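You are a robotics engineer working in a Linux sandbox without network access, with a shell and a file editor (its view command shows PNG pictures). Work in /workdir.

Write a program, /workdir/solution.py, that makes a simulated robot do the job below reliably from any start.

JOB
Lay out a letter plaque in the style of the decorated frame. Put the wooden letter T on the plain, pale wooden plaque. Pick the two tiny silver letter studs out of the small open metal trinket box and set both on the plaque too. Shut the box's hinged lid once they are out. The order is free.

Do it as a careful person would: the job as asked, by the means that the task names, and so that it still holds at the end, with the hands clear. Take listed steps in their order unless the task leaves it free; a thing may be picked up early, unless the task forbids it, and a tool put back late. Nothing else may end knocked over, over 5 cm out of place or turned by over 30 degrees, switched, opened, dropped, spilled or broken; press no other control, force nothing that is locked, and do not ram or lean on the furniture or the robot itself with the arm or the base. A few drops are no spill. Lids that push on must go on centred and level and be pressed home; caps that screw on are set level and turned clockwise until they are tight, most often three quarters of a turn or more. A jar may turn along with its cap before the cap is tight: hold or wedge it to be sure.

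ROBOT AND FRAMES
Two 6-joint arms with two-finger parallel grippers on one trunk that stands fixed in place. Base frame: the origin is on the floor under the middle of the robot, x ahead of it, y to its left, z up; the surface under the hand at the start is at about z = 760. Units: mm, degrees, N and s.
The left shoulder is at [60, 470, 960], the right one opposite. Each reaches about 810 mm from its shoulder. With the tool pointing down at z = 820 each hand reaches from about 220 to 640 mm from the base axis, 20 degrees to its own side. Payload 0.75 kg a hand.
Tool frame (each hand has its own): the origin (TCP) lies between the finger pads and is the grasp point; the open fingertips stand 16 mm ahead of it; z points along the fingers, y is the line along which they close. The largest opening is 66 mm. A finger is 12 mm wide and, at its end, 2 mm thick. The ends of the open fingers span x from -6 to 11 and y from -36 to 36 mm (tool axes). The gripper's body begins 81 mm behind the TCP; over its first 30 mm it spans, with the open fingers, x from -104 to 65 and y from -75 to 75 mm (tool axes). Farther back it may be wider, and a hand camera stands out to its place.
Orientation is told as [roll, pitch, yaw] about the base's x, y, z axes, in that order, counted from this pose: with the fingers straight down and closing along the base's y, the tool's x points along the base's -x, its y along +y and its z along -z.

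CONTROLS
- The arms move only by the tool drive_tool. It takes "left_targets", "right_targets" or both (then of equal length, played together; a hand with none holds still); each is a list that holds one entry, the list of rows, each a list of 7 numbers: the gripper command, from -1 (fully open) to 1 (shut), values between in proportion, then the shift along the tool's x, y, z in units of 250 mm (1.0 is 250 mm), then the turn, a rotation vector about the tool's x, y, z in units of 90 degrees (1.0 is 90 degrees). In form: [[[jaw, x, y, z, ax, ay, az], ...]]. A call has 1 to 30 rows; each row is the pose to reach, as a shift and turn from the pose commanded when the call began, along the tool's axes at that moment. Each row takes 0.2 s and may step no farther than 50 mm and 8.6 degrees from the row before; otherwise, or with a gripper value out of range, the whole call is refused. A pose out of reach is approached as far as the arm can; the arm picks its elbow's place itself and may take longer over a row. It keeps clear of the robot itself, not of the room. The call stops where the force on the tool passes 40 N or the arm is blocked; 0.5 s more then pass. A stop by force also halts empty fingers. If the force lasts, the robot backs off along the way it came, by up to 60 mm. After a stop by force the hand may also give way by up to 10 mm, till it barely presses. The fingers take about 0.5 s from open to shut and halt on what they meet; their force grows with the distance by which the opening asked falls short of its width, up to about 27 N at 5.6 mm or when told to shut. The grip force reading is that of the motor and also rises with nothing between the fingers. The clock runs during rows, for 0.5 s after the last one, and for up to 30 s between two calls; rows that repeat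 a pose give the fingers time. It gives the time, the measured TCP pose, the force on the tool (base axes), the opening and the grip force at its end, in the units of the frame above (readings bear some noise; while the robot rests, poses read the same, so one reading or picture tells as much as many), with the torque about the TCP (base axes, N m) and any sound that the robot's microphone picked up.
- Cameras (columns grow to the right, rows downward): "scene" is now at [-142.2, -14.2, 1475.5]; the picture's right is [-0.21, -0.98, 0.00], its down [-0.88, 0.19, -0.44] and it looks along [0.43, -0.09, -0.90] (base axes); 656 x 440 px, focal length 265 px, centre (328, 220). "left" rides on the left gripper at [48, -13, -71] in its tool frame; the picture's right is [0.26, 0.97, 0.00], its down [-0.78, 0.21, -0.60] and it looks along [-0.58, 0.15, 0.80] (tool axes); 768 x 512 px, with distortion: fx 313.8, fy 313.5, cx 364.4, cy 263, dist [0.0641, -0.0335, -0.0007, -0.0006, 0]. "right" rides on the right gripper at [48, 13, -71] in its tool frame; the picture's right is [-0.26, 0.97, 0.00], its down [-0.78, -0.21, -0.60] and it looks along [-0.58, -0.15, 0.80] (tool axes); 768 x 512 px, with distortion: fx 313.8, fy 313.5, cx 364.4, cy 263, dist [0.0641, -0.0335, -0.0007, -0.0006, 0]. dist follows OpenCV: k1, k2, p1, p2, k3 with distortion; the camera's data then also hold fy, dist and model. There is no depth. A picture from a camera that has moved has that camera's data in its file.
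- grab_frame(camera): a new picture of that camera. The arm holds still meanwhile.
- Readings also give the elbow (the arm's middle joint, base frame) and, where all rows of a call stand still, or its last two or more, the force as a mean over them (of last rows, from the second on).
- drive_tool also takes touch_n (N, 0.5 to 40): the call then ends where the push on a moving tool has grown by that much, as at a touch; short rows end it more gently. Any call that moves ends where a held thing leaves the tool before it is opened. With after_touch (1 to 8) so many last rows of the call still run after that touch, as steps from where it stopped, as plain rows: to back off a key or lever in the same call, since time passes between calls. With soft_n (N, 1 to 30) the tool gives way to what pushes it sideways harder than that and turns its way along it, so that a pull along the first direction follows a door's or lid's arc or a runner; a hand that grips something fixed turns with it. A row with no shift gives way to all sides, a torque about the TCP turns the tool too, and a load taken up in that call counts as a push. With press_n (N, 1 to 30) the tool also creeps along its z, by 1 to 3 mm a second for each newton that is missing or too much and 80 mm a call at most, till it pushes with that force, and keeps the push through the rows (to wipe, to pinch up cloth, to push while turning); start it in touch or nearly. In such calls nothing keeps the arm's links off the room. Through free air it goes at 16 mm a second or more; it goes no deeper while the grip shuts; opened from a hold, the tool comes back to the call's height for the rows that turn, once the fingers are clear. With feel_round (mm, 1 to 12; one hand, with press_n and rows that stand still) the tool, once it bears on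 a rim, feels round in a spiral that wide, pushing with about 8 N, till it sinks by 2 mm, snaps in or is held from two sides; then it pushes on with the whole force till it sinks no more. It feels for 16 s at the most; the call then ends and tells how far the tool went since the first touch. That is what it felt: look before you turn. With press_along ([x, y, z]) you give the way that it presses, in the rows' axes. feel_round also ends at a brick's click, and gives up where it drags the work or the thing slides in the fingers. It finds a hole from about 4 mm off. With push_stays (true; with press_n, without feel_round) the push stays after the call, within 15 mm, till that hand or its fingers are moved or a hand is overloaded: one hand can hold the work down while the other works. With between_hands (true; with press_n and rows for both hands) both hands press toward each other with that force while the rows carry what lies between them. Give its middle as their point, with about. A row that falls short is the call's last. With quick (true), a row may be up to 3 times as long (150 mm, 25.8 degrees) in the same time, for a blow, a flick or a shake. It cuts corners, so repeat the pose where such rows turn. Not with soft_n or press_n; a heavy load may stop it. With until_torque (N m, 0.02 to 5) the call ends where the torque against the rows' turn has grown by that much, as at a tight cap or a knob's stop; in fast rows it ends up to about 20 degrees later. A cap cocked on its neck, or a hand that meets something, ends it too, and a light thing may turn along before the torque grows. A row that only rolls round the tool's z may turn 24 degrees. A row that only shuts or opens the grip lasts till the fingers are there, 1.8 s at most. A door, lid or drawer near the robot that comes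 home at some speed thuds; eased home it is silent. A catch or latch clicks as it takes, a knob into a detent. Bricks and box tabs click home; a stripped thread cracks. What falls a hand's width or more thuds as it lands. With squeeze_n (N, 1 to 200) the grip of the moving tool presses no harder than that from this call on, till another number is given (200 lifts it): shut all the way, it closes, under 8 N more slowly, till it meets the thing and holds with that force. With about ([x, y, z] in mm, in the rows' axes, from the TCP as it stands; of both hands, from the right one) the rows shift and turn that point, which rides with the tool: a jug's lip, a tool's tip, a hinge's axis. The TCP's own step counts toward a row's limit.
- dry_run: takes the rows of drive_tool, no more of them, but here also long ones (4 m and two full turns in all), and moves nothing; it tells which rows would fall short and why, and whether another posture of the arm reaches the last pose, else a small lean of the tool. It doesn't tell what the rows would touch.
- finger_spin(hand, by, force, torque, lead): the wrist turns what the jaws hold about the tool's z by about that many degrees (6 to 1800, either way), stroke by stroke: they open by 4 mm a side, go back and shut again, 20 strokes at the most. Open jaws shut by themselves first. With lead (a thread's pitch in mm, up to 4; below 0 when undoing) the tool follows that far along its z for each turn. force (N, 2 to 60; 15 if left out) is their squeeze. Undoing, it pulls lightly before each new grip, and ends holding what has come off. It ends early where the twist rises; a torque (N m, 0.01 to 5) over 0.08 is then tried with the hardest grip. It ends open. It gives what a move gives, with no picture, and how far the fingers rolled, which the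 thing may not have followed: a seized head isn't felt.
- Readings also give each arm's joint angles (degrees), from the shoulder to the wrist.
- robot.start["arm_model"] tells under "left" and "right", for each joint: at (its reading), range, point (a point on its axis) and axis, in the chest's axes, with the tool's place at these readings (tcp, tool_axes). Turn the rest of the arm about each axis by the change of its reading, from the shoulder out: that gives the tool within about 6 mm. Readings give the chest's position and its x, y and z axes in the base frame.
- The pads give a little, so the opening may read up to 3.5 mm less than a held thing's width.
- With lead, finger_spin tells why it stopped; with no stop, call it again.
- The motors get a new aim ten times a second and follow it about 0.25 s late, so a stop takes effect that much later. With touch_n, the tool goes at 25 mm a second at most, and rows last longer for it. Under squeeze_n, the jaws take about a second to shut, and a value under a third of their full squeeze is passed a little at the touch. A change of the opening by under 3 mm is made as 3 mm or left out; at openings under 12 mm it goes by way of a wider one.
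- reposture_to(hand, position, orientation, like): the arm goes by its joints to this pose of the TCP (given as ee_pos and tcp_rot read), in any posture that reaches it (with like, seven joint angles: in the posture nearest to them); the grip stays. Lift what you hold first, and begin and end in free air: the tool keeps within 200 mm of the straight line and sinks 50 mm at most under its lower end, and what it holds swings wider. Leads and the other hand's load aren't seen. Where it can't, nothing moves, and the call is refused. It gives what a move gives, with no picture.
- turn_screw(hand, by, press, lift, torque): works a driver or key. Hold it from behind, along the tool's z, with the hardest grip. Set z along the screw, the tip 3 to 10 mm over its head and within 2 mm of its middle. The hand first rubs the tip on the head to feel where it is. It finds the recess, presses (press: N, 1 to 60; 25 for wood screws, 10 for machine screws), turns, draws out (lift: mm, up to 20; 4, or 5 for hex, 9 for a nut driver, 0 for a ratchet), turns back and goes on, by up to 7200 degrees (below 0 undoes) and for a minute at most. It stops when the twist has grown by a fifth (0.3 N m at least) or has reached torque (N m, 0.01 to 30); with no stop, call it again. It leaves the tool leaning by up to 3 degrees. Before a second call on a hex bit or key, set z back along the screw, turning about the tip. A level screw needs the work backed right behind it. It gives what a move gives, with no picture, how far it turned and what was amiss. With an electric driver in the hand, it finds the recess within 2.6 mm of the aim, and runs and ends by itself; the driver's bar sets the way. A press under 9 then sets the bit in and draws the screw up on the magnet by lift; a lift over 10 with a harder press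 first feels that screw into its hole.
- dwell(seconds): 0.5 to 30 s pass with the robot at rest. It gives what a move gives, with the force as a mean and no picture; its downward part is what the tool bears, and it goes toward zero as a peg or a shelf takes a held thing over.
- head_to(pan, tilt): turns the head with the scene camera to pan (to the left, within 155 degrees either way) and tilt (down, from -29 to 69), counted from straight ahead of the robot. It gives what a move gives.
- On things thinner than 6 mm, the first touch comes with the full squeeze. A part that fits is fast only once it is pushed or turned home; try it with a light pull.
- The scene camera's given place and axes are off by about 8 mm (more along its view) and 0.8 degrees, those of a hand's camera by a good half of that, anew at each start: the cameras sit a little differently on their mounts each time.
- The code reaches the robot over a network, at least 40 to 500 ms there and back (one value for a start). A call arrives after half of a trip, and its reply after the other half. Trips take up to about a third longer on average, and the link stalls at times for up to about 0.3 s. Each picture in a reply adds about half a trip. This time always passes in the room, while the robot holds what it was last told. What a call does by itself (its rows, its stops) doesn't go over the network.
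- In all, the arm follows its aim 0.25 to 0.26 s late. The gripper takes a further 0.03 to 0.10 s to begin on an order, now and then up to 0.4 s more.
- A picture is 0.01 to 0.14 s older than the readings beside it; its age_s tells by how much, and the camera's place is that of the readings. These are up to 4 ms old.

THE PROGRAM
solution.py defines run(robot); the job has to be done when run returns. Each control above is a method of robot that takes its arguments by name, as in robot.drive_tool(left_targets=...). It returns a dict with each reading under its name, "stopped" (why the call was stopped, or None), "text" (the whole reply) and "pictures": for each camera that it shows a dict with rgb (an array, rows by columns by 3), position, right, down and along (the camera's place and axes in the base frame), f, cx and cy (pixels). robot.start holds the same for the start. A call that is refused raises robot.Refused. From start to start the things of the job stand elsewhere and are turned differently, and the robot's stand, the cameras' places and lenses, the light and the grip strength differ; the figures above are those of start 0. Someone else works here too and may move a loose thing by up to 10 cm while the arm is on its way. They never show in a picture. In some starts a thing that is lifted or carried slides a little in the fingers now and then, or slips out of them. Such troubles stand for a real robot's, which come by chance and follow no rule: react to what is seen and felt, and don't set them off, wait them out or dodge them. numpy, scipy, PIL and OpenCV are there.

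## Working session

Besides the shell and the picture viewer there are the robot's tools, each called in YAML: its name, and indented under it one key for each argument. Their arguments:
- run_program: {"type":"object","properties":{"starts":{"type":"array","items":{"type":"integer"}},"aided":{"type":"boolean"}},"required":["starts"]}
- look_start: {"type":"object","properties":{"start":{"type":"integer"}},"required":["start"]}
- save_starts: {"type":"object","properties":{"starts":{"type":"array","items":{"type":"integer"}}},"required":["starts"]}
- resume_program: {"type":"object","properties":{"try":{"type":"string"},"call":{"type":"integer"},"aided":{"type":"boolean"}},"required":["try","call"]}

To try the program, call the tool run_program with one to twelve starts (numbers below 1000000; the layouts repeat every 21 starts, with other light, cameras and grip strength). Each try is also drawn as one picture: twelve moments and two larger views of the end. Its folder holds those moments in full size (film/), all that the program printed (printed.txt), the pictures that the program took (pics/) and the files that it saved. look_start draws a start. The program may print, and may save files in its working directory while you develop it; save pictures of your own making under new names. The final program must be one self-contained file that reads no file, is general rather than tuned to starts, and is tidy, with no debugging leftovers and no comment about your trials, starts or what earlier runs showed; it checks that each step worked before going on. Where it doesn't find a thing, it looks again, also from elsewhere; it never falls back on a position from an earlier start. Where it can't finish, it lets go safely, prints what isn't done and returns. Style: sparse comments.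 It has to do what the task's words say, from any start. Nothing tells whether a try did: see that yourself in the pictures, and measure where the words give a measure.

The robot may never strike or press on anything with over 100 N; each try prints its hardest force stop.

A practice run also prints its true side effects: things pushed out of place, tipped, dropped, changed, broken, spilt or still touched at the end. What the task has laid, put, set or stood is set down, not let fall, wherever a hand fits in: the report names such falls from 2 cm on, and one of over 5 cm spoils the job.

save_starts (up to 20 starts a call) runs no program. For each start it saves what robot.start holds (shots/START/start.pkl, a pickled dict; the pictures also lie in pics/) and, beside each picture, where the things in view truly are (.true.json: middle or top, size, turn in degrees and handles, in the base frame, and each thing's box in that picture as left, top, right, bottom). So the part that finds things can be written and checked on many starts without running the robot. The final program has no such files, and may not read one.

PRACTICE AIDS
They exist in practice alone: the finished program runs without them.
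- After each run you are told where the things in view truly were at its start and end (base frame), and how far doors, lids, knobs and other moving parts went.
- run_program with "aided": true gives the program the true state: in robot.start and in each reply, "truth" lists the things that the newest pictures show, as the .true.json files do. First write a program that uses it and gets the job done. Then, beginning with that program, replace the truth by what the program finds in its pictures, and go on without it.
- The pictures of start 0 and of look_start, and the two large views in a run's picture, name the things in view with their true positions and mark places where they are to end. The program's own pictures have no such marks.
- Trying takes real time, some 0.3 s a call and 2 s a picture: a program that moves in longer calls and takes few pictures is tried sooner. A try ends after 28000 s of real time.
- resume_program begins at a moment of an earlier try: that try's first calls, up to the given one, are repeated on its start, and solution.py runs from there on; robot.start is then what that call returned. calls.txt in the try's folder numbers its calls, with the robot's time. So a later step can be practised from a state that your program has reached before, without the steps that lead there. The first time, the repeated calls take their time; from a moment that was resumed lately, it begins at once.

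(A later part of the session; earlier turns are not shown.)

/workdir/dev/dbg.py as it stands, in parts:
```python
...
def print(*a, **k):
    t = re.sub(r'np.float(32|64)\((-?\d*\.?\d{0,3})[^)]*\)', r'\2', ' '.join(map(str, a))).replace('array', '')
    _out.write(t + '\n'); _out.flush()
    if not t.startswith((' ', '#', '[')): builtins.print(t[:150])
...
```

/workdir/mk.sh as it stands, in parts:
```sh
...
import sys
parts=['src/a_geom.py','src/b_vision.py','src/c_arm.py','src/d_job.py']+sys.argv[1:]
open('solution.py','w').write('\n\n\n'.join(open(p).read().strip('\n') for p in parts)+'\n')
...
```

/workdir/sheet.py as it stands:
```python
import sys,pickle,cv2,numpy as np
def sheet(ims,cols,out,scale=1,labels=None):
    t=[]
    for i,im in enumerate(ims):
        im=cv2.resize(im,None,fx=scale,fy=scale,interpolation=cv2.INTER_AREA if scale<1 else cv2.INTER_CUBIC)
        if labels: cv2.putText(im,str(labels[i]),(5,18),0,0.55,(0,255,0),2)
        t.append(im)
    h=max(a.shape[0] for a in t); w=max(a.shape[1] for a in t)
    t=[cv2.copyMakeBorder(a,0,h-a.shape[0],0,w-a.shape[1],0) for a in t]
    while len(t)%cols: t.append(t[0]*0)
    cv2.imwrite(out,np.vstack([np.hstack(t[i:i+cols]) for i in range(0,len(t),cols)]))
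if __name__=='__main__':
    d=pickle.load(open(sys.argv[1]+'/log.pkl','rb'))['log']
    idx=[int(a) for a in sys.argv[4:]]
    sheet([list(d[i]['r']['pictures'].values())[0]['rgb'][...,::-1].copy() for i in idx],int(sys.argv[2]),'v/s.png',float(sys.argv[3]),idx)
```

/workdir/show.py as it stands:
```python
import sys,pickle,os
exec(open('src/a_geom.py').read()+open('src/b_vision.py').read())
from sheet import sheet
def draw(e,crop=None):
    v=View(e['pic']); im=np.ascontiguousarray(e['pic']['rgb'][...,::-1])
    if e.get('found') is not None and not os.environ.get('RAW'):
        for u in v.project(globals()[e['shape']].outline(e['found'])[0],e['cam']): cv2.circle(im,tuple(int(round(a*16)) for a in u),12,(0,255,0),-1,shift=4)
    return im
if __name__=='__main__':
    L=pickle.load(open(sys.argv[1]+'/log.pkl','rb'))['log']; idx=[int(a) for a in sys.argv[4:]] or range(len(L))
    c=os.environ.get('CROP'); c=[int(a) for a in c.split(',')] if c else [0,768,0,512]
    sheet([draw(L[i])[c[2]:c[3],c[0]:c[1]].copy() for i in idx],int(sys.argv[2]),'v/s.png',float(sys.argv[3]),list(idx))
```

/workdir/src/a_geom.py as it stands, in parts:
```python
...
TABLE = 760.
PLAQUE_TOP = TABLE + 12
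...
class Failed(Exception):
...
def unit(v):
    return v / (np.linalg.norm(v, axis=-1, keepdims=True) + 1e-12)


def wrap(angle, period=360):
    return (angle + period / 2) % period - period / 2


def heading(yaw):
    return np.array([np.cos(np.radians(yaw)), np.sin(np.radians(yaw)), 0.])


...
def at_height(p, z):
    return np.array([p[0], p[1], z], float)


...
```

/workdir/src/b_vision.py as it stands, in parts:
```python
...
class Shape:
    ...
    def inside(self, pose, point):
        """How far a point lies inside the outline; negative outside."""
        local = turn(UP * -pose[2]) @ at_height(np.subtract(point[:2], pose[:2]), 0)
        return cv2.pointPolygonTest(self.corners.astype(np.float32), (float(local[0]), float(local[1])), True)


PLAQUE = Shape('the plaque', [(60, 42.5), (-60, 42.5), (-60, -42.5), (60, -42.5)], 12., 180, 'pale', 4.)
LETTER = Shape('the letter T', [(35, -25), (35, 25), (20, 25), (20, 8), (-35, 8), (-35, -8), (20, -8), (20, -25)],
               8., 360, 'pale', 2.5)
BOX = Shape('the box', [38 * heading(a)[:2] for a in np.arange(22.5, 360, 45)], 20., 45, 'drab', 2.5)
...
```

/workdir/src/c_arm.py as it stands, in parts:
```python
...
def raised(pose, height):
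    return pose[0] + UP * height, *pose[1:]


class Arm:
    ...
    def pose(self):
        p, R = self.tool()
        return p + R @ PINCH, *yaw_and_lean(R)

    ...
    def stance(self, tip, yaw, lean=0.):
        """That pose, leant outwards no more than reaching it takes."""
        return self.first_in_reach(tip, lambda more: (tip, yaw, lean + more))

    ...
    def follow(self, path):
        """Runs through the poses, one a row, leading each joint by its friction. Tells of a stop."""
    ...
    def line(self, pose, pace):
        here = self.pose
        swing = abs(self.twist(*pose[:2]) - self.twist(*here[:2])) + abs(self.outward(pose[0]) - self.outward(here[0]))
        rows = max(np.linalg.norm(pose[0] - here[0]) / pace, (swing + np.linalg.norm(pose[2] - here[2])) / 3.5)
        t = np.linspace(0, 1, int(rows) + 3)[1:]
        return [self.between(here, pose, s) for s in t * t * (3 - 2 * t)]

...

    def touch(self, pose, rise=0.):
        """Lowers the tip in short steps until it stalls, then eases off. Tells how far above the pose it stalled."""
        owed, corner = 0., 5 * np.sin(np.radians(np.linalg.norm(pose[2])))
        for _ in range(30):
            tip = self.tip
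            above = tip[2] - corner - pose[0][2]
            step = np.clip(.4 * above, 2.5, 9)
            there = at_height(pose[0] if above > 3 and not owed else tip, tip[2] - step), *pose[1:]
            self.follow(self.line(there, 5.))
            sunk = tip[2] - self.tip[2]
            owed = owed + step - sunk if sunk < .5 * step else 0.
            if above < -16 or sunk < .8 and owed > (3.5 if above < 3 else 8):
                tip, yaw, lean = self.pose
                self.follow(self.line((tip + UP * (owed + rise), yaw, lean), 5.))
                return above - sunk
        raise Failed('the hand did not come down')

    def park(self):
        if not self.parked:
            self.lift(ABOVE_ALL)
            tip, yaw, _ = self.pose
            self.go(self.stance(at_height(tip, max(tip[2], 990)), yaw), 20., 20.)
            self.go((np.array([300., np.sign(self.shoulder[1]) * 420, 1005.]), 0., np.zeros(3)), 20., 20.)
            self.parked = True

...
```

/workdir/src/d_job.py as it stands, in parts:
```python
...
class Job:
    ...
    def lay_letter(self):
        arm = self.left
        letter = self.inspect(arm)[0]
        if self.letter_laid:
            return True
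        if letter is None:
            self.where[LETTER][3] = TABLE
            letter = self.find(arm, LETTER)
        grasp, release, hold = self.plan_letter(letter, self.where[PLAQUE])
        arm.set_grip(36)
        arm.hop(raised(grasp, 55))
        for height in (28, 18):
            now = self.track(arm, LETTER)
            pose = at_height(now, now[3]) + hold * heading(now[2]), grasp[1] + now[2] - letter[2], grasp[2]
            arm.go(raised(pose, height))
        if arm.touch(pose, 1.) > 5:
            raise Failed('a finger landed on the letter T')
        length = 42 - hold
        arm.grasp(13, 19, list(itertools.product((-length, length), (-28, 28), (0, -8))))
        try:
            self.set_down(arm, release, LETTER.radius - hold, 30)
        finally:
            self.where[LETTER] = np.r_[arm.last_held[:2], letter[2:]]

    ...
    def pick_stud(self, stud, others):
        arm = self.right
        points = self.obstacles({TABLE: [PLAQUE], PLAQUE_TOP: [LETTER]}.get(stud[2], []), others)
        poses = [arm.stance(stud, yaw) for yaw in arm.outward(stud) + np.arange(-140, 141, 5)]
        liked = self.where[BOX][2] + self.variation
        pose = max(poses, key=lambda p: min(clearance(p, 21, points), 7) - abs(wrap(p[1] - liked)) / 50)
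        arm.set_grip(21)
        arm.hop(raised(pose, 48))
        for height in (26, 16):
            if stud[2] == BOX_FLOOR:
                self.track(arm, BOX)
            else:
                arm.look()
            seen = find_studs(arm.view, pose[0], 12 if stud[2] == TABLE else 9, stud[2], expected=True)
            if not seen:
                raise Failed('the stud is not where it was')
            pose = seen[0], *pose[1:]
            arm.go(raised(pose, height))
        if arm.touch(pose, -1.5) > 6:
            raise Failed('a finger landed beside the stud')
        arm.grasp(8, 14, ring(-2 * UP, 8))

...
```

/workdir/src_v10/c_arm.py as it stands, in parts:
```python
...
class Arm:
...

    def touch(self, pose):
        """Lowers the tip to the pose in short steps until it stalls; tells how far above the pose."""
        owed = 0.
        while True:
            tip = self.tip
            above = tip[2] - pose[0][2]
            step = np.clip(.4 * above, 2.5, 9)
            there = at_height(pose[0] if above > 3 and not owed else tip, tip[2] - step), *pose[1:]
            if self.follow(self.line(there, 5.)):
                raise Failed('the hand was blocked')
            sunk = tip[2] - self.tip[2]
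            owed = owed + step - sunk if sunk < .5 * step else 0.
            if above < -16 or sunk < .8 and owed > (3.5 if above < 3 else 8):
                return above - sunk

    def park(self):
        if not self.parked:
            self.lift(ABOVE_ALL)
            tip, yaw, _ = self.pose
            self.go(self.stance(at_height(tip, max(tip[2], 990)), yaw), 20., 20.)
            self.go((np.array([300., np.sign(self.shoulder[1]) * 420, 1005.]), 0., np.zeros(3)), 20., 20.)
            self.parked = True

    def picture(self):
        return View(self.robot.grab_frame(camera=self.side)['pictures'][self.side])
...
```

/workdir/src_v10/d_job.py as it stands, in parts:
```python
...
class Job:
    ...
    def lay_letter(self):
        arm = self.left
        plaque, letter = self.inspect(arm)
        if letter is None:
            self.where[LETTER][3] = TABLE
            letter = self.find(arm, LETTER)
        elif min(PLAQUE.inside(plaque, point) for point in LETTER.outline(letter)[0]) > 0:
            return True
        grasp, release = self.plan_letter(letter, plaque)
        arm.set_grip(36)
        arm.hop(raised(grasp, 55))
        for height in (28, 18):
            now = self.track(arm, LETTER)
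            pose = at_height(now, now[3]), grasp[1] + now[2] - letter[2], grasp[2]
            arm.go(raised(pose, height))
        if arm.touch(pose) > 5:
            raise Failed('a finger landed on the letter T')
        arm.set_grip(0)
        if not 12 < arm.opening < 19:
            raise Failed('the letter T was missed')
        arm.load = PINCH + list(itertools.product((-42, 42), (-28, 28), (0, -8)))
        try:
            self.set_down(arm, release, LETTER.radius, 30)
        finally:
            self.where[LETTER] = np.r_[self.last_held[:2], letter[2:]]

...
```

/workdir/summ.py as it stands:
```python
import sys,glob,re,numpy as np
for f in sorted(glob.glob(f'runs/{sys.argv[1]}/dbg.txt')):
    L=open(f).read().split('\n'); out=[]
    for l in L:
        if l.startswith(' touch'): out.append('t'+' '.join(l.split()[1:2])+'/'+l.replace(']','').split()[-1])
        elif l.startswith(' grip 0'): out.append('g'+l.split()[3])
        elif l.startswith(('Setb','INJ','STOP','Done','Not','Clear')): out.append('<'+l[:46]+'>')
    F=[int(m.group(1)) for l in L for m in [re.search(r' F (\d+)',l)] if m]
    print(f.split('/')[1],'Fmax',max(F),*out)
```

run_program:
  starts: [12,7,3,11]
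  aided: true

```text
start 12: the program ran to its end; ended at 477 s after 245 calls; force stops 0; side effects: none; picture: runs/013_start12/film.png
truly, at the start (base frame, mm): wooden letter T middle [491.0, 198.0, 764.0], turned 162.0 degrees; wooden plaque middle [349.0, 147.0, 766.0], turned 99.0 degrees; letter stud middle [436.0, -86.0, 771.0], turned -90.0 degrees; letter stud middle [428.0, -111.0, 771.0], turned -90.0 degrees; trinket box lid middle [459.0, -55.0, 816.0], turned to 105.0 degrees (shut 0.0, open 105.0); chipboard scrap middle [601.0, 289.0, 761.0], turned -105.0 degrees; middle desk drawer middle [431.0, 50.0, 653.0], slid to 0.0 (shut 0.0, open 320.0); trinket box middle [440.0, -100.0, 770.0], turned -90.0 degrees; ink pad middle [590.0, 380.0, 768.0], turned -90.0 degrees; pink craft mat middle [658.0, 50.0, 761.0], turned -103.0 degrees; hole press lever middle [566.0, -360.0, 895.0], turned to -0.0 degrees (shut 0.0, open 30.0); chipboard scrap middle [666.0, 303.0, 761.0], turned -40.0 degrees; chipboard scrap middle [540.0, -151.0, 761.0], turned -65.0 degrees; chipboard scrap middle [532.0, -280.0, 761.0], turned -20.0 degrees; sequin pot lid middle [693.0, 2.0, 778.0], turned -90.0 degrees; rubber stamp middle [550.0, 490.0, 774.0], turned -90.0 degrees
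truly, at the end (base frame, mm): wooden letter T middle [350.0, 144.0, 776.0], turned 99.0 degrees; wooden plaque middle [348.0, 146.0, 766.0], turned 99.0 degrees; letter stud middle [330.0, 100.0, 774.0], turned -114.0 degrees; letter stud middle [360.0, 116.0, 774.0], turned -74.0 degrees; trinket box lid middle [442.0, -97.0, 783.0], turned to -0.0 degrees (shut 0.0, open 105.0); hole press lever middle [566.0, -360.0, 895.0], turned to -0.0 degrees (shut 0.0, open 30.0); rubber stamp middle [550.0, 490.0, 774.0], turned -90.0 degrees; embosser crank middle [543.0, -640.0, 872.0], turned to 0.0 degrees (shut 0.0, open 720.0); chipboard scrap middle [532.0, -280.0, 761.0], turned -20.0 degrees; hole press pin middle [615.0, -360.0, 830.0], slid to -0.0 (shut 0.0, open 22.0); ink pad middle [590.0, 380.0, 768.0], turned -90.0 degrees; right desk drawer middle [431.0, -500.0, 653.0], slid to 0.0 (shut 0.0, open 320.0); rubber stamp middle [605.0, 490.0, 774.0], turned -85.0 degrees; hole press middle [602.0, -360.0, 810.0], turned -90.0 degrees; chipboard scrap middle [601.0, 289.0, 761.0], turned -105.0 degrees; trinket box middle [442.0, -97.0, 770.0], turned -91.0 degrees
truly, parts that move: trinket box lid turns from 0 (shut) to 105 (open) degrees: 105 at the start, -0 to 105 on the way, -0 at the end; middle desk drawer slides from 0 (shut) to 320 (open) mm: 0 at the start, 0 to 0 on the way, 0 at the end; hole press lever turns from 0 (shut) to 30 (open) degrees: -0 at the start, -0 to -0 on the way, -0 at the end; hole press pin slides from 0 (shut) to 22 (open) mm: -0 at the start, -0 to -0 on the way, -0 at the end; left desk drawer slides from 0 (shut) to 320 (open) mm: 0 at the start, 0 to 0 on the way, 0 at the end; right desk drawer slides from 0 (shut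) to 320 (open) mm: 0 at the start, 0 to 0 on the way, 0 at the end; embosser bed slides from 0 (shut) to 120 (open) mm: 0 at the start, 0 to 0 on the way, 0 at the end; roller yoke slides from 0 (shut) to 3 (open) mm: -0 at the start, -0 to -0 on the way, -0 at the end
INJECTED left [473.  184.9 796.6]
Setback: it slipped out of the fingers
Setback: the letter T is not where it was
INJECTED right [381.1 -59.4 798.9]
Setback: it slipped out of the fingers
INJECTED right [377.9 112.4 779.1]
Setback: it slipped out of the fingers
Done.

start 7: the program ran to its end; ended at 321 s after 190 calls; force stops 0; side effects: none; picture: runs/013_start7/film.png
truly, at the start (base frame, mm): wooden letter T middle [307.0, 165.0, 764.0], turned 141.0 degrees; wooden plaque middle [384.0, 27.0, 766.0], turned 109.0 degrees; letter stud middle [386.0, -86.0, 771.0], turned -90.0 degrees; letter stud middle [378.0, -111.0, 771.0], turned -90.0 degrees; trinket box lid middle [409.0, -55.0, 816.0], turned to 105.0 degrees (shut 0.0, open 105.0); trinket box middle [390.0, -100.0, 770.0], turned -90.0 degrees; hole press lever middle [516.0, -360.0, 895.0], turned to -0.0 degrees (shut 0.0, open 30.0); chipboard scrap middle [482.0, -280.0, 761.0], turned -20.0 degrees; chipboard scrap middle [490.0, -151.0, 761.0], turned -65.0 degrees; hole press pin middle [565.0, -360.0, 830.0], slid to -0.0 (shut 0.0, open 22.0); self-adhesive rose middle [570.0, -230.0, 766.0], turned -16.0 degrees; waxed backing card middle [580.0, -208.0, 760.0], turned -98.0 degrees; self-adhesive rose middle [590.0, -185.0, 766.0], turned -53.0 degrees; hole press middle [552.0, -360.0, 810.0], turned -90.0 degrees; chipboard scrap middle [551.0, 289.0, 761.0], turned -105.0 degrees;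 chipboard scrap middle [681.0, -264.0, 761.0], turned -130.0 degrees
truly, at the end (base frame, mm): wooden letter T middle [383.0, 26.0, 776.0], turned 111.0 degrees; wooden plaque middle [384.0, 27.0, 766.0], turned 109.0 degrees; trinket box lid middle [391.0, -99.0, 783.0], turned to -0.0 degrees (shut 0.0, open 105.0); hole press lever middle [516.0, -360.0, 895.0], turned to -0.0 degrees (shut 0.0, open 30.0); hole press pin middle [565.0, -360.0, 830.0], slid to -0.0 (shut 0.0, open 22.0); rubber stamp middle [500.0, 490.0, 774.0], turned -90.0 degrees; embosser crank middle [493.0, -640.0, 872.0], turned to 0.0 degrees (shut 0.0, open 720.0); chipboard scrap middle [482.0, -280.0, 761.0], turned -20.0 degrees; ink pad middle [540.0, 380.0, 768.0], turned -90.0 degrees; hole press middle [552.0, -360.0, 810.0], turned -90.0 degrees; rubber stamp middle [555.0, 490.0, 774.0], turned -85.0 degrees; embosser bed middle [575.0, -578.0, 798.0], slid to 0.0 (shut 0.0, open 120.0); chipboard scrap middle [551.0, 289.0, 761.0], turned -105.0 degrees; embosser roller middle [575.0, -640.0, 820.0], turned to -0.0 degrees (shut 0.0, open 360.0); self-adhesive rose middle [570.0, -230.0, 766.0], turned -16.0 degrees; chipboard scrap middle [490.0, -151.0, 761.0], turned -65.0 degrees
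truly, parts that move: trinket box lid turns from 0 (shut) to 105 (open) degrees: 105 at the start, -0 to 105 on the way, -0 at the end; hole press lever turns from 0 (shut) to 30 (open) degrees: -0 at the start, -0 to -0 on the way, -0 at the end; hole press pin slides from 0 (shut) to 22 (open) mm: -0 at the start, -0 to -0 on the way, -0 at the end; embosser bed slides from 0 (shut) to 120 (open) mm: 0 at the start, 0 to 0 on the way, 0 at the end; roller yoke slides from 0 (shut) to 3 (open) mm: -0 at the start, -0 to -0 on the way, -0 at the end; embosser roller turns from 0 (shut) to 360 (open) degrees: -0 at the start, -0 to -0 on the way, -0 at the end; embosser crank turns from 0 (shut) to 720 (open) degrees: 0 at the start, 0 to 0 on the way, 0 at the end; pencil box lid turns from 0 (shut) to 100 (open) degrees: -0 at the start, -0 to -0 on the way, -0 at the end
INJECTED left [366.5  13.4 791.7]
Setback: it slipped out of the fingers
INJECTED right [317.9 -76.9 796.9]
Setback: it slipped out of the fingers
INJECTED right [354.2  49.7 778.2]
Setback: it slipped out of the fingers
Done.

start 3: the program ran to its end; ended at 351 s after 178 calls; force stops 0; side effects: none; picture: runs/013_start3/film.png
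truly, at the start (base frame, mm): wooden letter T middle [359.0, 224.0, 764.0], turned 130.0 degrees; wooden plaque middle [339.0, 87.0, 766.0], turned 53.0 degrees; letter stud middle [436.0, -36.0, 771.0], turned -90.0 degrees; letter stud middle [428.0, -61.0, 771.0], turned -90.0 degrees; trinket box lid middle [459.0, -5.0, 816.0], turned to 105.0 degrees (shut 0.0, open 105.0); trinket box middle [440.0, -50.0, 770.0], turned -90.0 degrees; hole press lever middle [566.0, -310.0, 895.0], turned to -0.0 degrees (shut 0.0, open 30.0); chipboard scrap middle [540.0, -101.0, 761.0], turned -65.0 degrees; chipboard scrap middle [532.0, -230.0, 761.0], turned -20.0 degrees; self-adhesive rose middle [620.0, -180.0, 766.0], turned -16.0 degrees; hole press pin middle [615.0, -310.0, 830.0], slid to -0.0 (shut 0.0, open 22.0); waxed backing card middle [630.0, -158.0, 760.0], turned -98.0 degrees; self-adhesive rose middle [640.0, -135.0, 766.0], turned -53.0 degrees; chipboard scrap middle [601.0, 339.0, 761.0], turned -105.0 degrees; hole press middle [602.0, -310.0, 810.0], turned -90.0 degrees; ink pad middle [590.0, 430.0, 768.0], turned -90.0 degrees
truly, at the end (base frame, mm): wooden letter T middle [342.0, 102.0, 776.0], turned 58.0 degrees; wooden plaque middle [340.0, 88.0, 766.0], turned 53.0 degrees; letter stud middle [320.0, 61.0, 774.0], turned -10.0 degrees; letter stud middle [351.0, 63.0, 774.0], turned -73.0 degrees; trinket box lid middle [441.0, -45.0, 783.0], turned to -0.0 degrees (shut 0.0, open 105.0); hole press lever middle [566.0, -310.0, 895.0], turned to -0.0 degrees (shut 0.0, open 30.0); embosser crank middle [543.0, -590.0, 872.0], turned to 0.0 degrees (shut 0.0, open 720.0); ink pad middle [590.0, 430.0, 768.0], turned -90.0 degrees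; rubber stamp middle [550.0, 540.0, 774.0], turned -90.0 degrees; hole press pin middle [615.0, -310.0, 830.0], slid to -0.0 (shut 0.0, open 22.0); right desk drawer middle [431.0, -450.0, 653.0], slid to 0.0 (shut 0.0, open 320.0); chipboard scrap middle [532.0, -230.0, 761.0], turned -20.0 degrees; chipboard scrap middle [601.0, 339.0, 761.0], turned -105.0 degrees; embosser bed middle [625.0, -528.0, 798.0], slid to 0.0 (shut 0.0, open 120.0); hole press middle [602.0, -310.0, 810.0], turned -90.0 degrees; embosser roller middle [625.0, -590.0, 820.0], turned to -0.0 degrees (shut 0.0, open 360.0)
truly, parts that move: trinket box lid turns from 0 (shut) to 105 (open) degrees: 105 at the start, -0 to 105 on the way, -0 at the end; hole press lever turns from 0 (shut) to 30 (open) degrees: -0 at the start, -0 to -0 on the way, -0 at the end; hole press pin slides from 0 (shut) to 22 (open) mm: -0 at the start, -0 to -0 on the way, -0 at the end; embosser crank turns from 0 (shut) to 720 (open) degrees: 0 at the start, 0 to 0 on the way, 0 at the end; right desk drawer slides from 0 (shut) to 320 (open) mm: 0 at the start, 0 to 0 on the way, 0 at the end; embosser bed slides from 0 (shut) to 120 (open) mm: 0 at the start, 0 to 0 on the way, 0 at the end; embosser roller turns from 0 (shut) to 360 (open) degrees: -0 at the start, -0 to -0 on the way, -0 at the end; middle desk drawer slides from 0 (shut) to 320 (open) mm: 0 at the start, 0 to 0 on the way, 0 at the end
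INJECTED left [346.5 106.  791.3]
Setback: it slipped out of the fingers
INJECTED right [426.8 -25.2 796. ]
Setback: it slipped out of the fingers
INJECTED right [327.5  70.9 778.7]
Setback: it slipped out of the fingers
Done.

start 11: the program ran to its end; ended at 478 s after 233 calls; force stops 0; side effects: none; picture: runs/013_start11/film.png
truly, at the start (base frame, mm): wooden letter T middle [373.0, 117.0, 764.0], turned -113.0 degrees; wooden plaque middle [461.0, -33.0, 766.0], turned -3.0 degrees; letter stud middle [486.0, -186.0, 771.0], turned -90.0 degrees; letter stud middle [478.0, -211.0, 771.0], turned -90.0 degrees; trinket box lid middle [509.0, -155.0, 816.0], turned to 105.0 degrees (shut 0.0, open 105.0); trinket box middle [490.0, -200.0, 770.0], turned -90.0 degrees; hole press lever middle [616.0, -460.0, 895.0], turned to -0.0 degrees (shut 0.0, open 30.0); chipboard scrap middle [590.0, -251.0, 761.0], turned -65.0 degrees; chipboard scrap middle [582.0, -380.0, 761.0], turned -20.0 degrees; hole press pin middle [665.0, -460.0, 830.0], slid to -0.0 (shut 0.0, open 22.0); self-adhesive rose middle [670.0, -330.0, 766.0], turned -16.0 degrees; waxed backing card middle [680.0, -308.0, 760.0], turned -98.0 degrees; self-adhesive rose middle [690.0, -285.0, 766.0], turned -53.0 degrees; hole press middle [652.0, -460.0, 810.0], turned -90.0 degrees; middle desk drawer middle [481.0, -50.0, 653.0], slid to 0.0 (shut 0.0, open 320.0); chipboard scrap middle [651.0, 189.0, 761.0], turned -105.0 degrees
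truly, at the end (base frame, mm): wooden letter T middle [452.0, -32.0, 776.0], turned 177.0 degrees; wooden plaque middle [462.0, -32.0, 766.0], turned -3.0 degrees; letter stud middle [424.0, -24.0, 774.0], turned -114.0 degrees; trinket box lid middle [492.0, -197.0, 783.0], turned to -0.0 degrees (shut 0.0, open 105.0); hole press lever middle [616.0, -460.0, 895.0], turned to -0.0 degrees (shut 0.0, open 30.0); chipboard scrap middle [582.0, -380.0, 761.0], turned -20.0 degrees; rubber stamp middle [600.0, 390.0, 774.0], turned -90.0 degrees; hole press pin middle [665.0, -460.0, 830.0], slid to -0.0 (shut 0.0, open 22.0); chipboard scrap middle [590.0, -251.0, 761.0], turned -65.0 degrees; left desk drawer middle [482.0, 500.0, 653.0], slid to 0.0 (shut 0.0, open 320.0); hole press middle [652.0, -460.0, 810.0], turned -90.0 degrees; rubber stamp middle [655.0, 390.0, 774.0], turned -85.0 degrees; ink pad middle [640.0, 280.0, 768.0], turned -90.0 degrees
truly, parts that move: trinket box lid turns from 0 (shut) to 105 (open) degrees: 105 at the start, -0 to 105 on the way, -0 at the end; hole press lever turns from 0 (shut) to 30 (open) degrees: -0 at the start, -0 to -0 on the way, -0 at the end; hole press pin slides from 0 (shut) to 22 (open) mm: -0 at the start, -0 to -0 on the way, -0 at the end; middle desk drawer slides from 0 (shut) to 320 (open) mm: 0 at the start, 0 to 0 on the way, 0 at the end; left desk drawer slides from 0 (shut) to 320 (open) mm: 0 at the start, 0 to 0 on the way, 0 at the end; right desk drawer slides from 0 (shut) to 320 (open) mm: 0 at the start, 0 to 0 on the way, 0 at the end
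INJECTED left [397.5  90.5 793.6]
Setback: it slipped out of the fingers
Setback: the grasp missed
INJECTED right [452.3 -91.8 795.5]
Setback: it slipped out of the fingers
INJECTED right [493.7 -26.4 783.9]
Setback: it slipped out of the fingers
Done.
```

```bash
cd /workdir && python summ.py '013_*'
```

```text
013_start11 Fmax 30 t0.2/5.1 g14.7 <INJECTED left [397.5  90.5 793.6]> <Setback: it slipped out of the fingers> t-0.3/4.7 g14.7 t8.2/11.3 t0.2/2.5 g0.0 <Setback: the grasp missed> t-0.1/0.4 g11.7 <INJECTED right [452.3 -91.8 795.5]> <Setback: it slipped out of the fingers> t0.4/1. g11.7 <INJECTED right [493.7 -26.4 783.9]> <Setback: it slipped out of the fingers> t0.3/1.6 g11.7 t2.5/4.7 g0.0 t0.0/4.3 <Done.>
013_start12 Fmax 33 t-1.0/1.6 g15.0 <INJECTED left [473.  184.9 796.6]> <Setback: it slipped out of the fingers> <Setback: the letter T is not where it was> t-1.0/2.4 g15.1 t0.5/0.8 t-0.2/0.1 g11.8 <INJECTED right [381.1 -59.4 798.9]> <Setback: it slipped out of the fingers> t-0.6/-0.2 g11.8 <INJECTED right [377.9 112.4 779.1]> <Setback: it slipped out of the fingers> t0.1/0.5 g11.8 t1.8/3.8 g0.0 t-1.7/-1.3 <Done.>
013_start3 Fmax 31 t-1.7/-0.2 g14.8 <INJECTED left [346.5 106.  791.3]> <Setback: it slipped out of the fingers> t-0.2/0.6 g11.8 <INJECTED right [426.8 -25.2 796. ]> <Setback: it slipped out of the fingers> t0.1/2.1 g11.8 <INJECTED right [327.5  70.9 778.7]> <Setback: it slipped out of the fingers> t-0.6/1.8 g11.8 t1.7/7. g0.0 t-1.1/2.5 <Done.>
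013_start7 Fmax 31 t-0.9/1. g14.9 <INJECTED left [366.5  13.4 791.7]> <Setback: it slipped out of the fingers> t-0.4/-0.1 g11.5 <INJECTED right [317.9 -76.9 796.9]> <Setback: it slipped out of the fingers> t-0.3/-0.1 g11.7 <INJECTED right [354.2  49.7 778.2]> <Setback: it slipped out of the fingers> t1.5/1.8 g11.5 t1.8/2.9 g0.0 t-0.5/1.6 <Done.>
```

```bash
cd /workdir && grep -n -B22 "touch 8.2" runs/013_start11/dbg.txt | cut -c1-150; grep -n -B8 "letter T is not where" runs/013_start12/dbg.txt | cut -c1-150; grep -n "see PLAQUE\|see LETTER" runs/013_start11/dbg.txt | head -20 | cut -c1-60
```

```text
62-#11 see LETTER [396.5  92.8 324.4 760. ] corr [-0.3 -0.2] -0.8 now [ 2.5 -1.7 -0.5] -5.0 sd [0.6 0.6 0.8]
63- mv l [396.5  92.8 788. ] -36 ln 24 err [-0.4 -0.7  0.9] rot 0.3 F 6 w 36.0  t 125
64-#12 see LETTER [396.7  92.8 324.4 760. ] corr [0.1 0. ] -0.3 now [ 2.6 -1.6 -0.5] -5.3 sd [0.5 0.5 0.5]
65- mv l [396.7  92.8 778. ] -36 ln 24 err [1.3 0.9 0.7] rot 0.2 F 6 w 36.0  t 127
66- mv l [396.7  92.8 772. ] -36 ln 24 err [-0.4  0.8 -1.8] rot 0.5 F 6 w 36.0  t 129
67- mv l [396.7  92.8 767. ] -36 ln 24 err [-0.  -1.6  0.8] rot 0.4 F 7 w 36.0  t 130
68- mv l [396.7  92.8 765.3] -36 ln 24 err [ 0.1 -0.5  0.8] rot 0.2 F 4 w 36.0  t 132
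69- mv l [396.7  92.8 763.6] -36 ln 24 err [-1.1  0.4 -0.4] rot 0.2 F 5 w 36.0  t 133
70- mv l [395.7  93.3 760.7] -36 ln 24 err [0.6 0.1 1. ] rot 0.3 F 9 w 36.0  t 135
71- mv l [396.3  93.4 759.2] -36 ln 24 err [ 0.3 -0.3  2.3] rot 0.3 F 17 w 36.3  t 136
72- mv l [396.5  93.1 759. ] -36 ln 24 err [ 0.4 -0.1  2.8] rot 0.2 F 26 w 36.0  t 138
73- mv l [396.9  93.  767.9] -36 ln 24 err [ 1.2 -0.8 -3.2] rot 0.4 F 10 w 36.0  t 140
74- touch -0.3 then [ 1.4 -0.6  4.7]
75- grip 0 -> 14.7 33.0 [397.7  93.  765.3]
76- mv l [397.7  93.  797. ] -36 ln 24 err [-0.1  0.6 -1.5] rot 0.2 F 10 w 14.7  t 143
77- mv l [449.9 -30.  797. ] -93 ln 24 err [-0.9  1.  -6. ] rot 0.7 F 27 w 14.7  t 149
78-#13 see PLAQUE [478.3 -30.5  -2.  760. ] corr [1.  0.4] -0.1 now [ 3.6 -1.3 -0.6] -5.5 sd [0.5 1.2 1.9]
79- mv l [463.3 -29.9 784.2] -92 ln 26 err [-1.1  0.2 -0.4] rot 0.3 F 5 w 14.7  t 152
80- mv l [463.3 -29.9 779.9] -92 ln 26 err [-0.9  0.1  2.8] rot 0.2 F 17 w 14.7  t 154
81- mv l [462.4 -29.8 779.3] -92 ln 26 err [ 2.8 -1.9  3.3] rot 0.7 F 11 w 14.7  t 155
82- mv l [465.2 -31.7 779.2] -92 ln 26 err [ 0.4 -0.7  3.2] rot 0.5 F 28 w 14.7  t 157
83- mv l [465.7 -32.5 791.6] -92 ln 26 err [-0.1  2.4 -8.3] rot 0.6 F 8 w 14.7  t 158
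84: touch 8.2 then [ 2.3 -0.1 11.3]
58-#10 see LETTER [473.7 184.5 239.5 760. ] corr [-0.1  0.5] -1.4 now [ 1.1 -0.8  1.2] -1.0 sd [0.8 0.8 1.2]
59- grip 36 -> 36.0 0.1 [442.8 181.1 878.2]
60- mv l [442.8 181.1 885. ] -10 ln 1 err [ 0.3 -0.   1.8] rot 0.1 F 9 w 36.0  t 119
61- mv l [473.7 184.5 885. ] 60 ln 0 err [-1.8  0.4 -1.6] rot 0.6 F 19 w 36.0  t 125
62- mv l [473.7 184.5 815. ] 60 ln 0 err [ 0.7 -1.   1.2] rot 0.4 F 6 w 36.0  t 127
63-#11 see LETTER [473.7 185.3 239.6 760. ] corr [-0.2  0.1] -0.8 now [ 0.9 -0.7  1.2] -1.9 sd [0.9 1.  0.6]
64- mv l [473.7 185.3 788. ] 60 ln 0 err [-0.2 -0.3 -0.8] rot 0.4 F 6 w 36.0  t 129
65-#12 see LETTER None corr [0. 0.] 0.0 now [ 0.9 -0.7  1.2] -1.9 sd [1.  1.1 0.9]
66:Setback: the letter T is not where it was
8:#0 see PLAQUE [462.6 -27.2  -1.6 760. ] corr [0.5 1.2] 1.8
11:#1 see PLAQUE [461.9 -27.6  -3.  760. ] corr [0.3 0.3] -0
21:#3 see PLAQUE [457.  -35.6  -2.7 760. ] corr [ 2.4 -2.2] 
24:#4 see PLAQUE [456.6 -36.4  -3.  760. ] corr [-0.   0.5] 
26:#5 see PLAQUE [467.2 -31.1  -2.9 760. ] corr [-0.   0.1] 
29:#6 see LETTER [379.9 117.3 338.6 760. ] corr [ 0.3 -0.3] 
33:#7 see LETTER [382.9 123.4 339.5 760. ] corr [-0.1 -0.2] 
35:#8 see LETTER [383.4 123.7 339.5 760. ] corr [0.2 0.1] 0.
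54:#9 see PLAQUE [464.9 -30.7  -2.7 760. ] corr [-0.2  1.3] 
58:#10 see LETTER [391.1  88.1 323.3 760. ] corr [ 0.3 -0.9]
62:#11 see LETTER [396.5  92.8 324.4 760. ] corr [-0.3 -0.2]
64:#12 see LETTER [396.7  92.8 324.4 760. ] corr [0.1 0. ] -
78:#13 see PLAQUE [478.3 -30.5  -2.  760. ] corr [1.  0.4] -
89:#14 see PLAQUE [471.8 -28.8  -3.1 760. ] corr [-0.4 -1.1]
96:#15 see PLAQUE [468.1 -31.2  -3.  760. ] corr [-0.6 -1. ]
127:#19 see PLAQUE [464.9 -29.4  -3.4 760. ] corr [-0.  0.] 
162:#23 see PLAQUE [466.7 -30.3  -3.2 760. ] corr [-0.1 -0.1
190:#27 see PLAQUE [467.4 -32.5  -3.4 760. ] corr [ 0.3 -0.4
198:#28 see PLAQUE [466.8 -31.4  -3.1 760. ] corr [-1.5 -0.2
228:#35 see PLAQUE [467.3 -34.1 176.6 760. ] corr [-0.7 -0. 
```

```bash
cd /workdir && python - <<'P'
import pickle
L=pickle.load(open('runs/013_start12/log.pkl','rb'))['log']
for i in (10,11,12,13,14,15): print(i,[(t['centre'],t['yaw']) for t in L[i]['truth'] if t['name']=='wooden letter T'])
P
python show.py runs/013_start12 2 0.9 11 12; cp v/s.png v/s1.png; python show.py runs/013_start11 2 0.9 12 13; python - <<'P'
import cv2,numpy as np
cv2.imwrite('/workdir/v/s.png',np.vstack([cv2.imread('/workdir/v/s1.png'),cv2.imread('/workdir/v/s.png')]))
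P
```

```text
10 [([460.0, 187.0, 764.0], 150.0)]
11 [([460.0, 187.0, 764.0], 150.0)]
12 [([530.0, 226.0, 764.0], 146.0)]
13 [([530.0, 226.0, 764.0], 146.0)]
14 [([530.0, 226.0, 764.0], 146.0)]
15 [([530.0, 226.0, 764.0], 146.0)]
```

View /workdir/v/s.png

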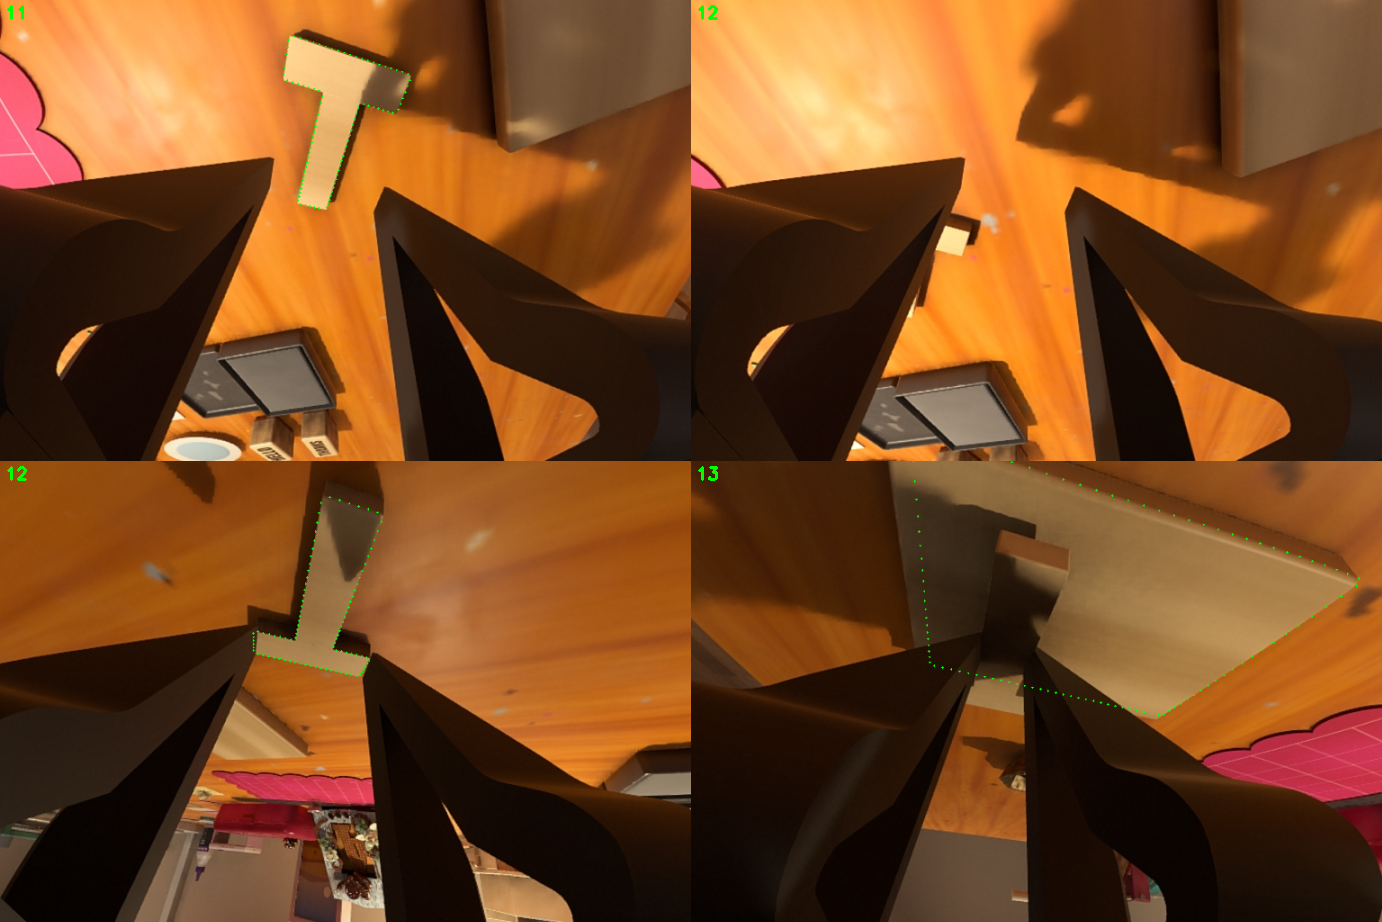

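```bash
cd /workdir && python - <<'P'
p='src/c_arm.py'; s=open(p).read()
a=s.index('    def touch'); b=s.index('    def park')
s=s[:a]+'''    def touch(self, pose):
        """Lowers the tip to the pose in short steps until it stalls; tells how far above the pose."""
        owed, corner = 0., 5 * np.sin(np.radians(np.linalg.norm(pose[2])))
        for _ in range(30):
            tip = self.tip
            above = tip[2] - corner - pose[0][2]
            step = np.clip(.4 * above, 2.5, 9)
            self.follow(self.line((at_height(pose[0] if above > 3 and not owed else tip, tip[2] - step), *pose[1:]), 5.))
            sunk = tip[2] - self.tip[2]
            owed = owed + step - sunk if sunk < .5 * step else 0.
            if above < -16 or sunk < .8 and owed > (3.5 if above < 3 else 8):
                if pose[0][2] + above < TABLE + 5:
                    self.ease(owed)
                return above - sunk
        raise Failed('the hand did not come down')

    def ease(self, push):
        """Takes the push off the desk, on which a closing finger would jam."""
        here = self.pose
        self.follow(self.line(raised(here, max(push - 1.5, 2)), 5.))
        if self.tip[2] > here[0][2] + 1.2:
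            self.follow(self.line(raised(here, .5), 5.))

'''+s[b:]
open(p,'w').write(s)
p='src/d_job.py'; s=open(p).read()
s=s.replace("arm.touch(pose, 1.)","arm.touch(pose)").replace("arm.touch(pose, -1.5)","arm.touch(pose)")
open(p,'w').write(s)
P
cat > dev/inject2.py <<'E'
# ---- fault injection: drops at awkward places
_todo = {}
def _carry(self, arm, goal, radius, _c=Job.carry):
    if not _todo:
        k = int(round(self.where[PLAQUE][2] % 180)); key = min(CASES, key=lambda c: abs(wrap(c - k, 180)))
        _todo.update(left=list(CASES[key][0]), right=list(CASES[key][1]))
    if not _todo[arm.side]:
        return _c(self, arm, goal, radius)
    case = _todo[arm.side].pop(0); P = self.where[PLAQUE]; B = self.where[BOX]
    if case == 'T': p = at_height(self.where[LETTER], 0)
    elif case == 'box': p = at_height(B, 0) + 45 * heading(B[2] + 135)
    elif case == 'rim': p = at_height(B, 0) + 34 * heading(B[2] + 135)
    else:
        d = unit(at_height(arm.tip - at_height(P, 0), 0)) if arm.side == 'left' else heading(200)
        p = min((at_height(P, 0) + d * t for t in range(0, 140)), key=lambda p: abs(-PLAQUE.inside(P, p) - case))
    _c(self, arm, arm.stance(at_height(p, PLAQUE_TOP), goal[1], goal[2]), radius)
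    print('INJECTED', arm.side, case, arm.tip)
    arm.reply = self.robot.drive_tool(**{arm.side + '_targets': [[[.2] + [0] * 6] * 3 + [[1] + [0] * 6] * 4]})
    arm.follow([arm.pose])
Job.carry = _carry
# by plaque yaw: 5 (?), see layouts
CASES = {99: ([5], ['T']), 109: ([18], [-3, 'box']), 53: ([-8], [8, 'rim']), 177: ([40], ['T', 'box'])}
E
cat >> summ.py <<'E'
    import pickle
    Lg=pickle.load(open(f.replace('dbg.txt','log.pkl'),'rb'))['log']; tr=Lg[-1]['truth']
    if tr:
        P=[t for t in tr if t['name']=='wooden plaque']
        if P:
            a=np.radians(P[0]['yaw']); R=np.array([[np.cos(a),np.sin(a)],[-np.sin(a),np.cos(a)]])
            print('    end:',*[f"{t['name'][-4:]}{(R@(np.array(t['centre'])-P[0]['centre'])[:2]).round().astype(int)} z{t['centre'][2]:.0f} tilt{t.get('tilt')}" for t in tr if t['name'] in('letter stud','wooden letter T')])
E
./mk.sh dev/dbg.py dev/inject2.py
```

```text
(no output)
```

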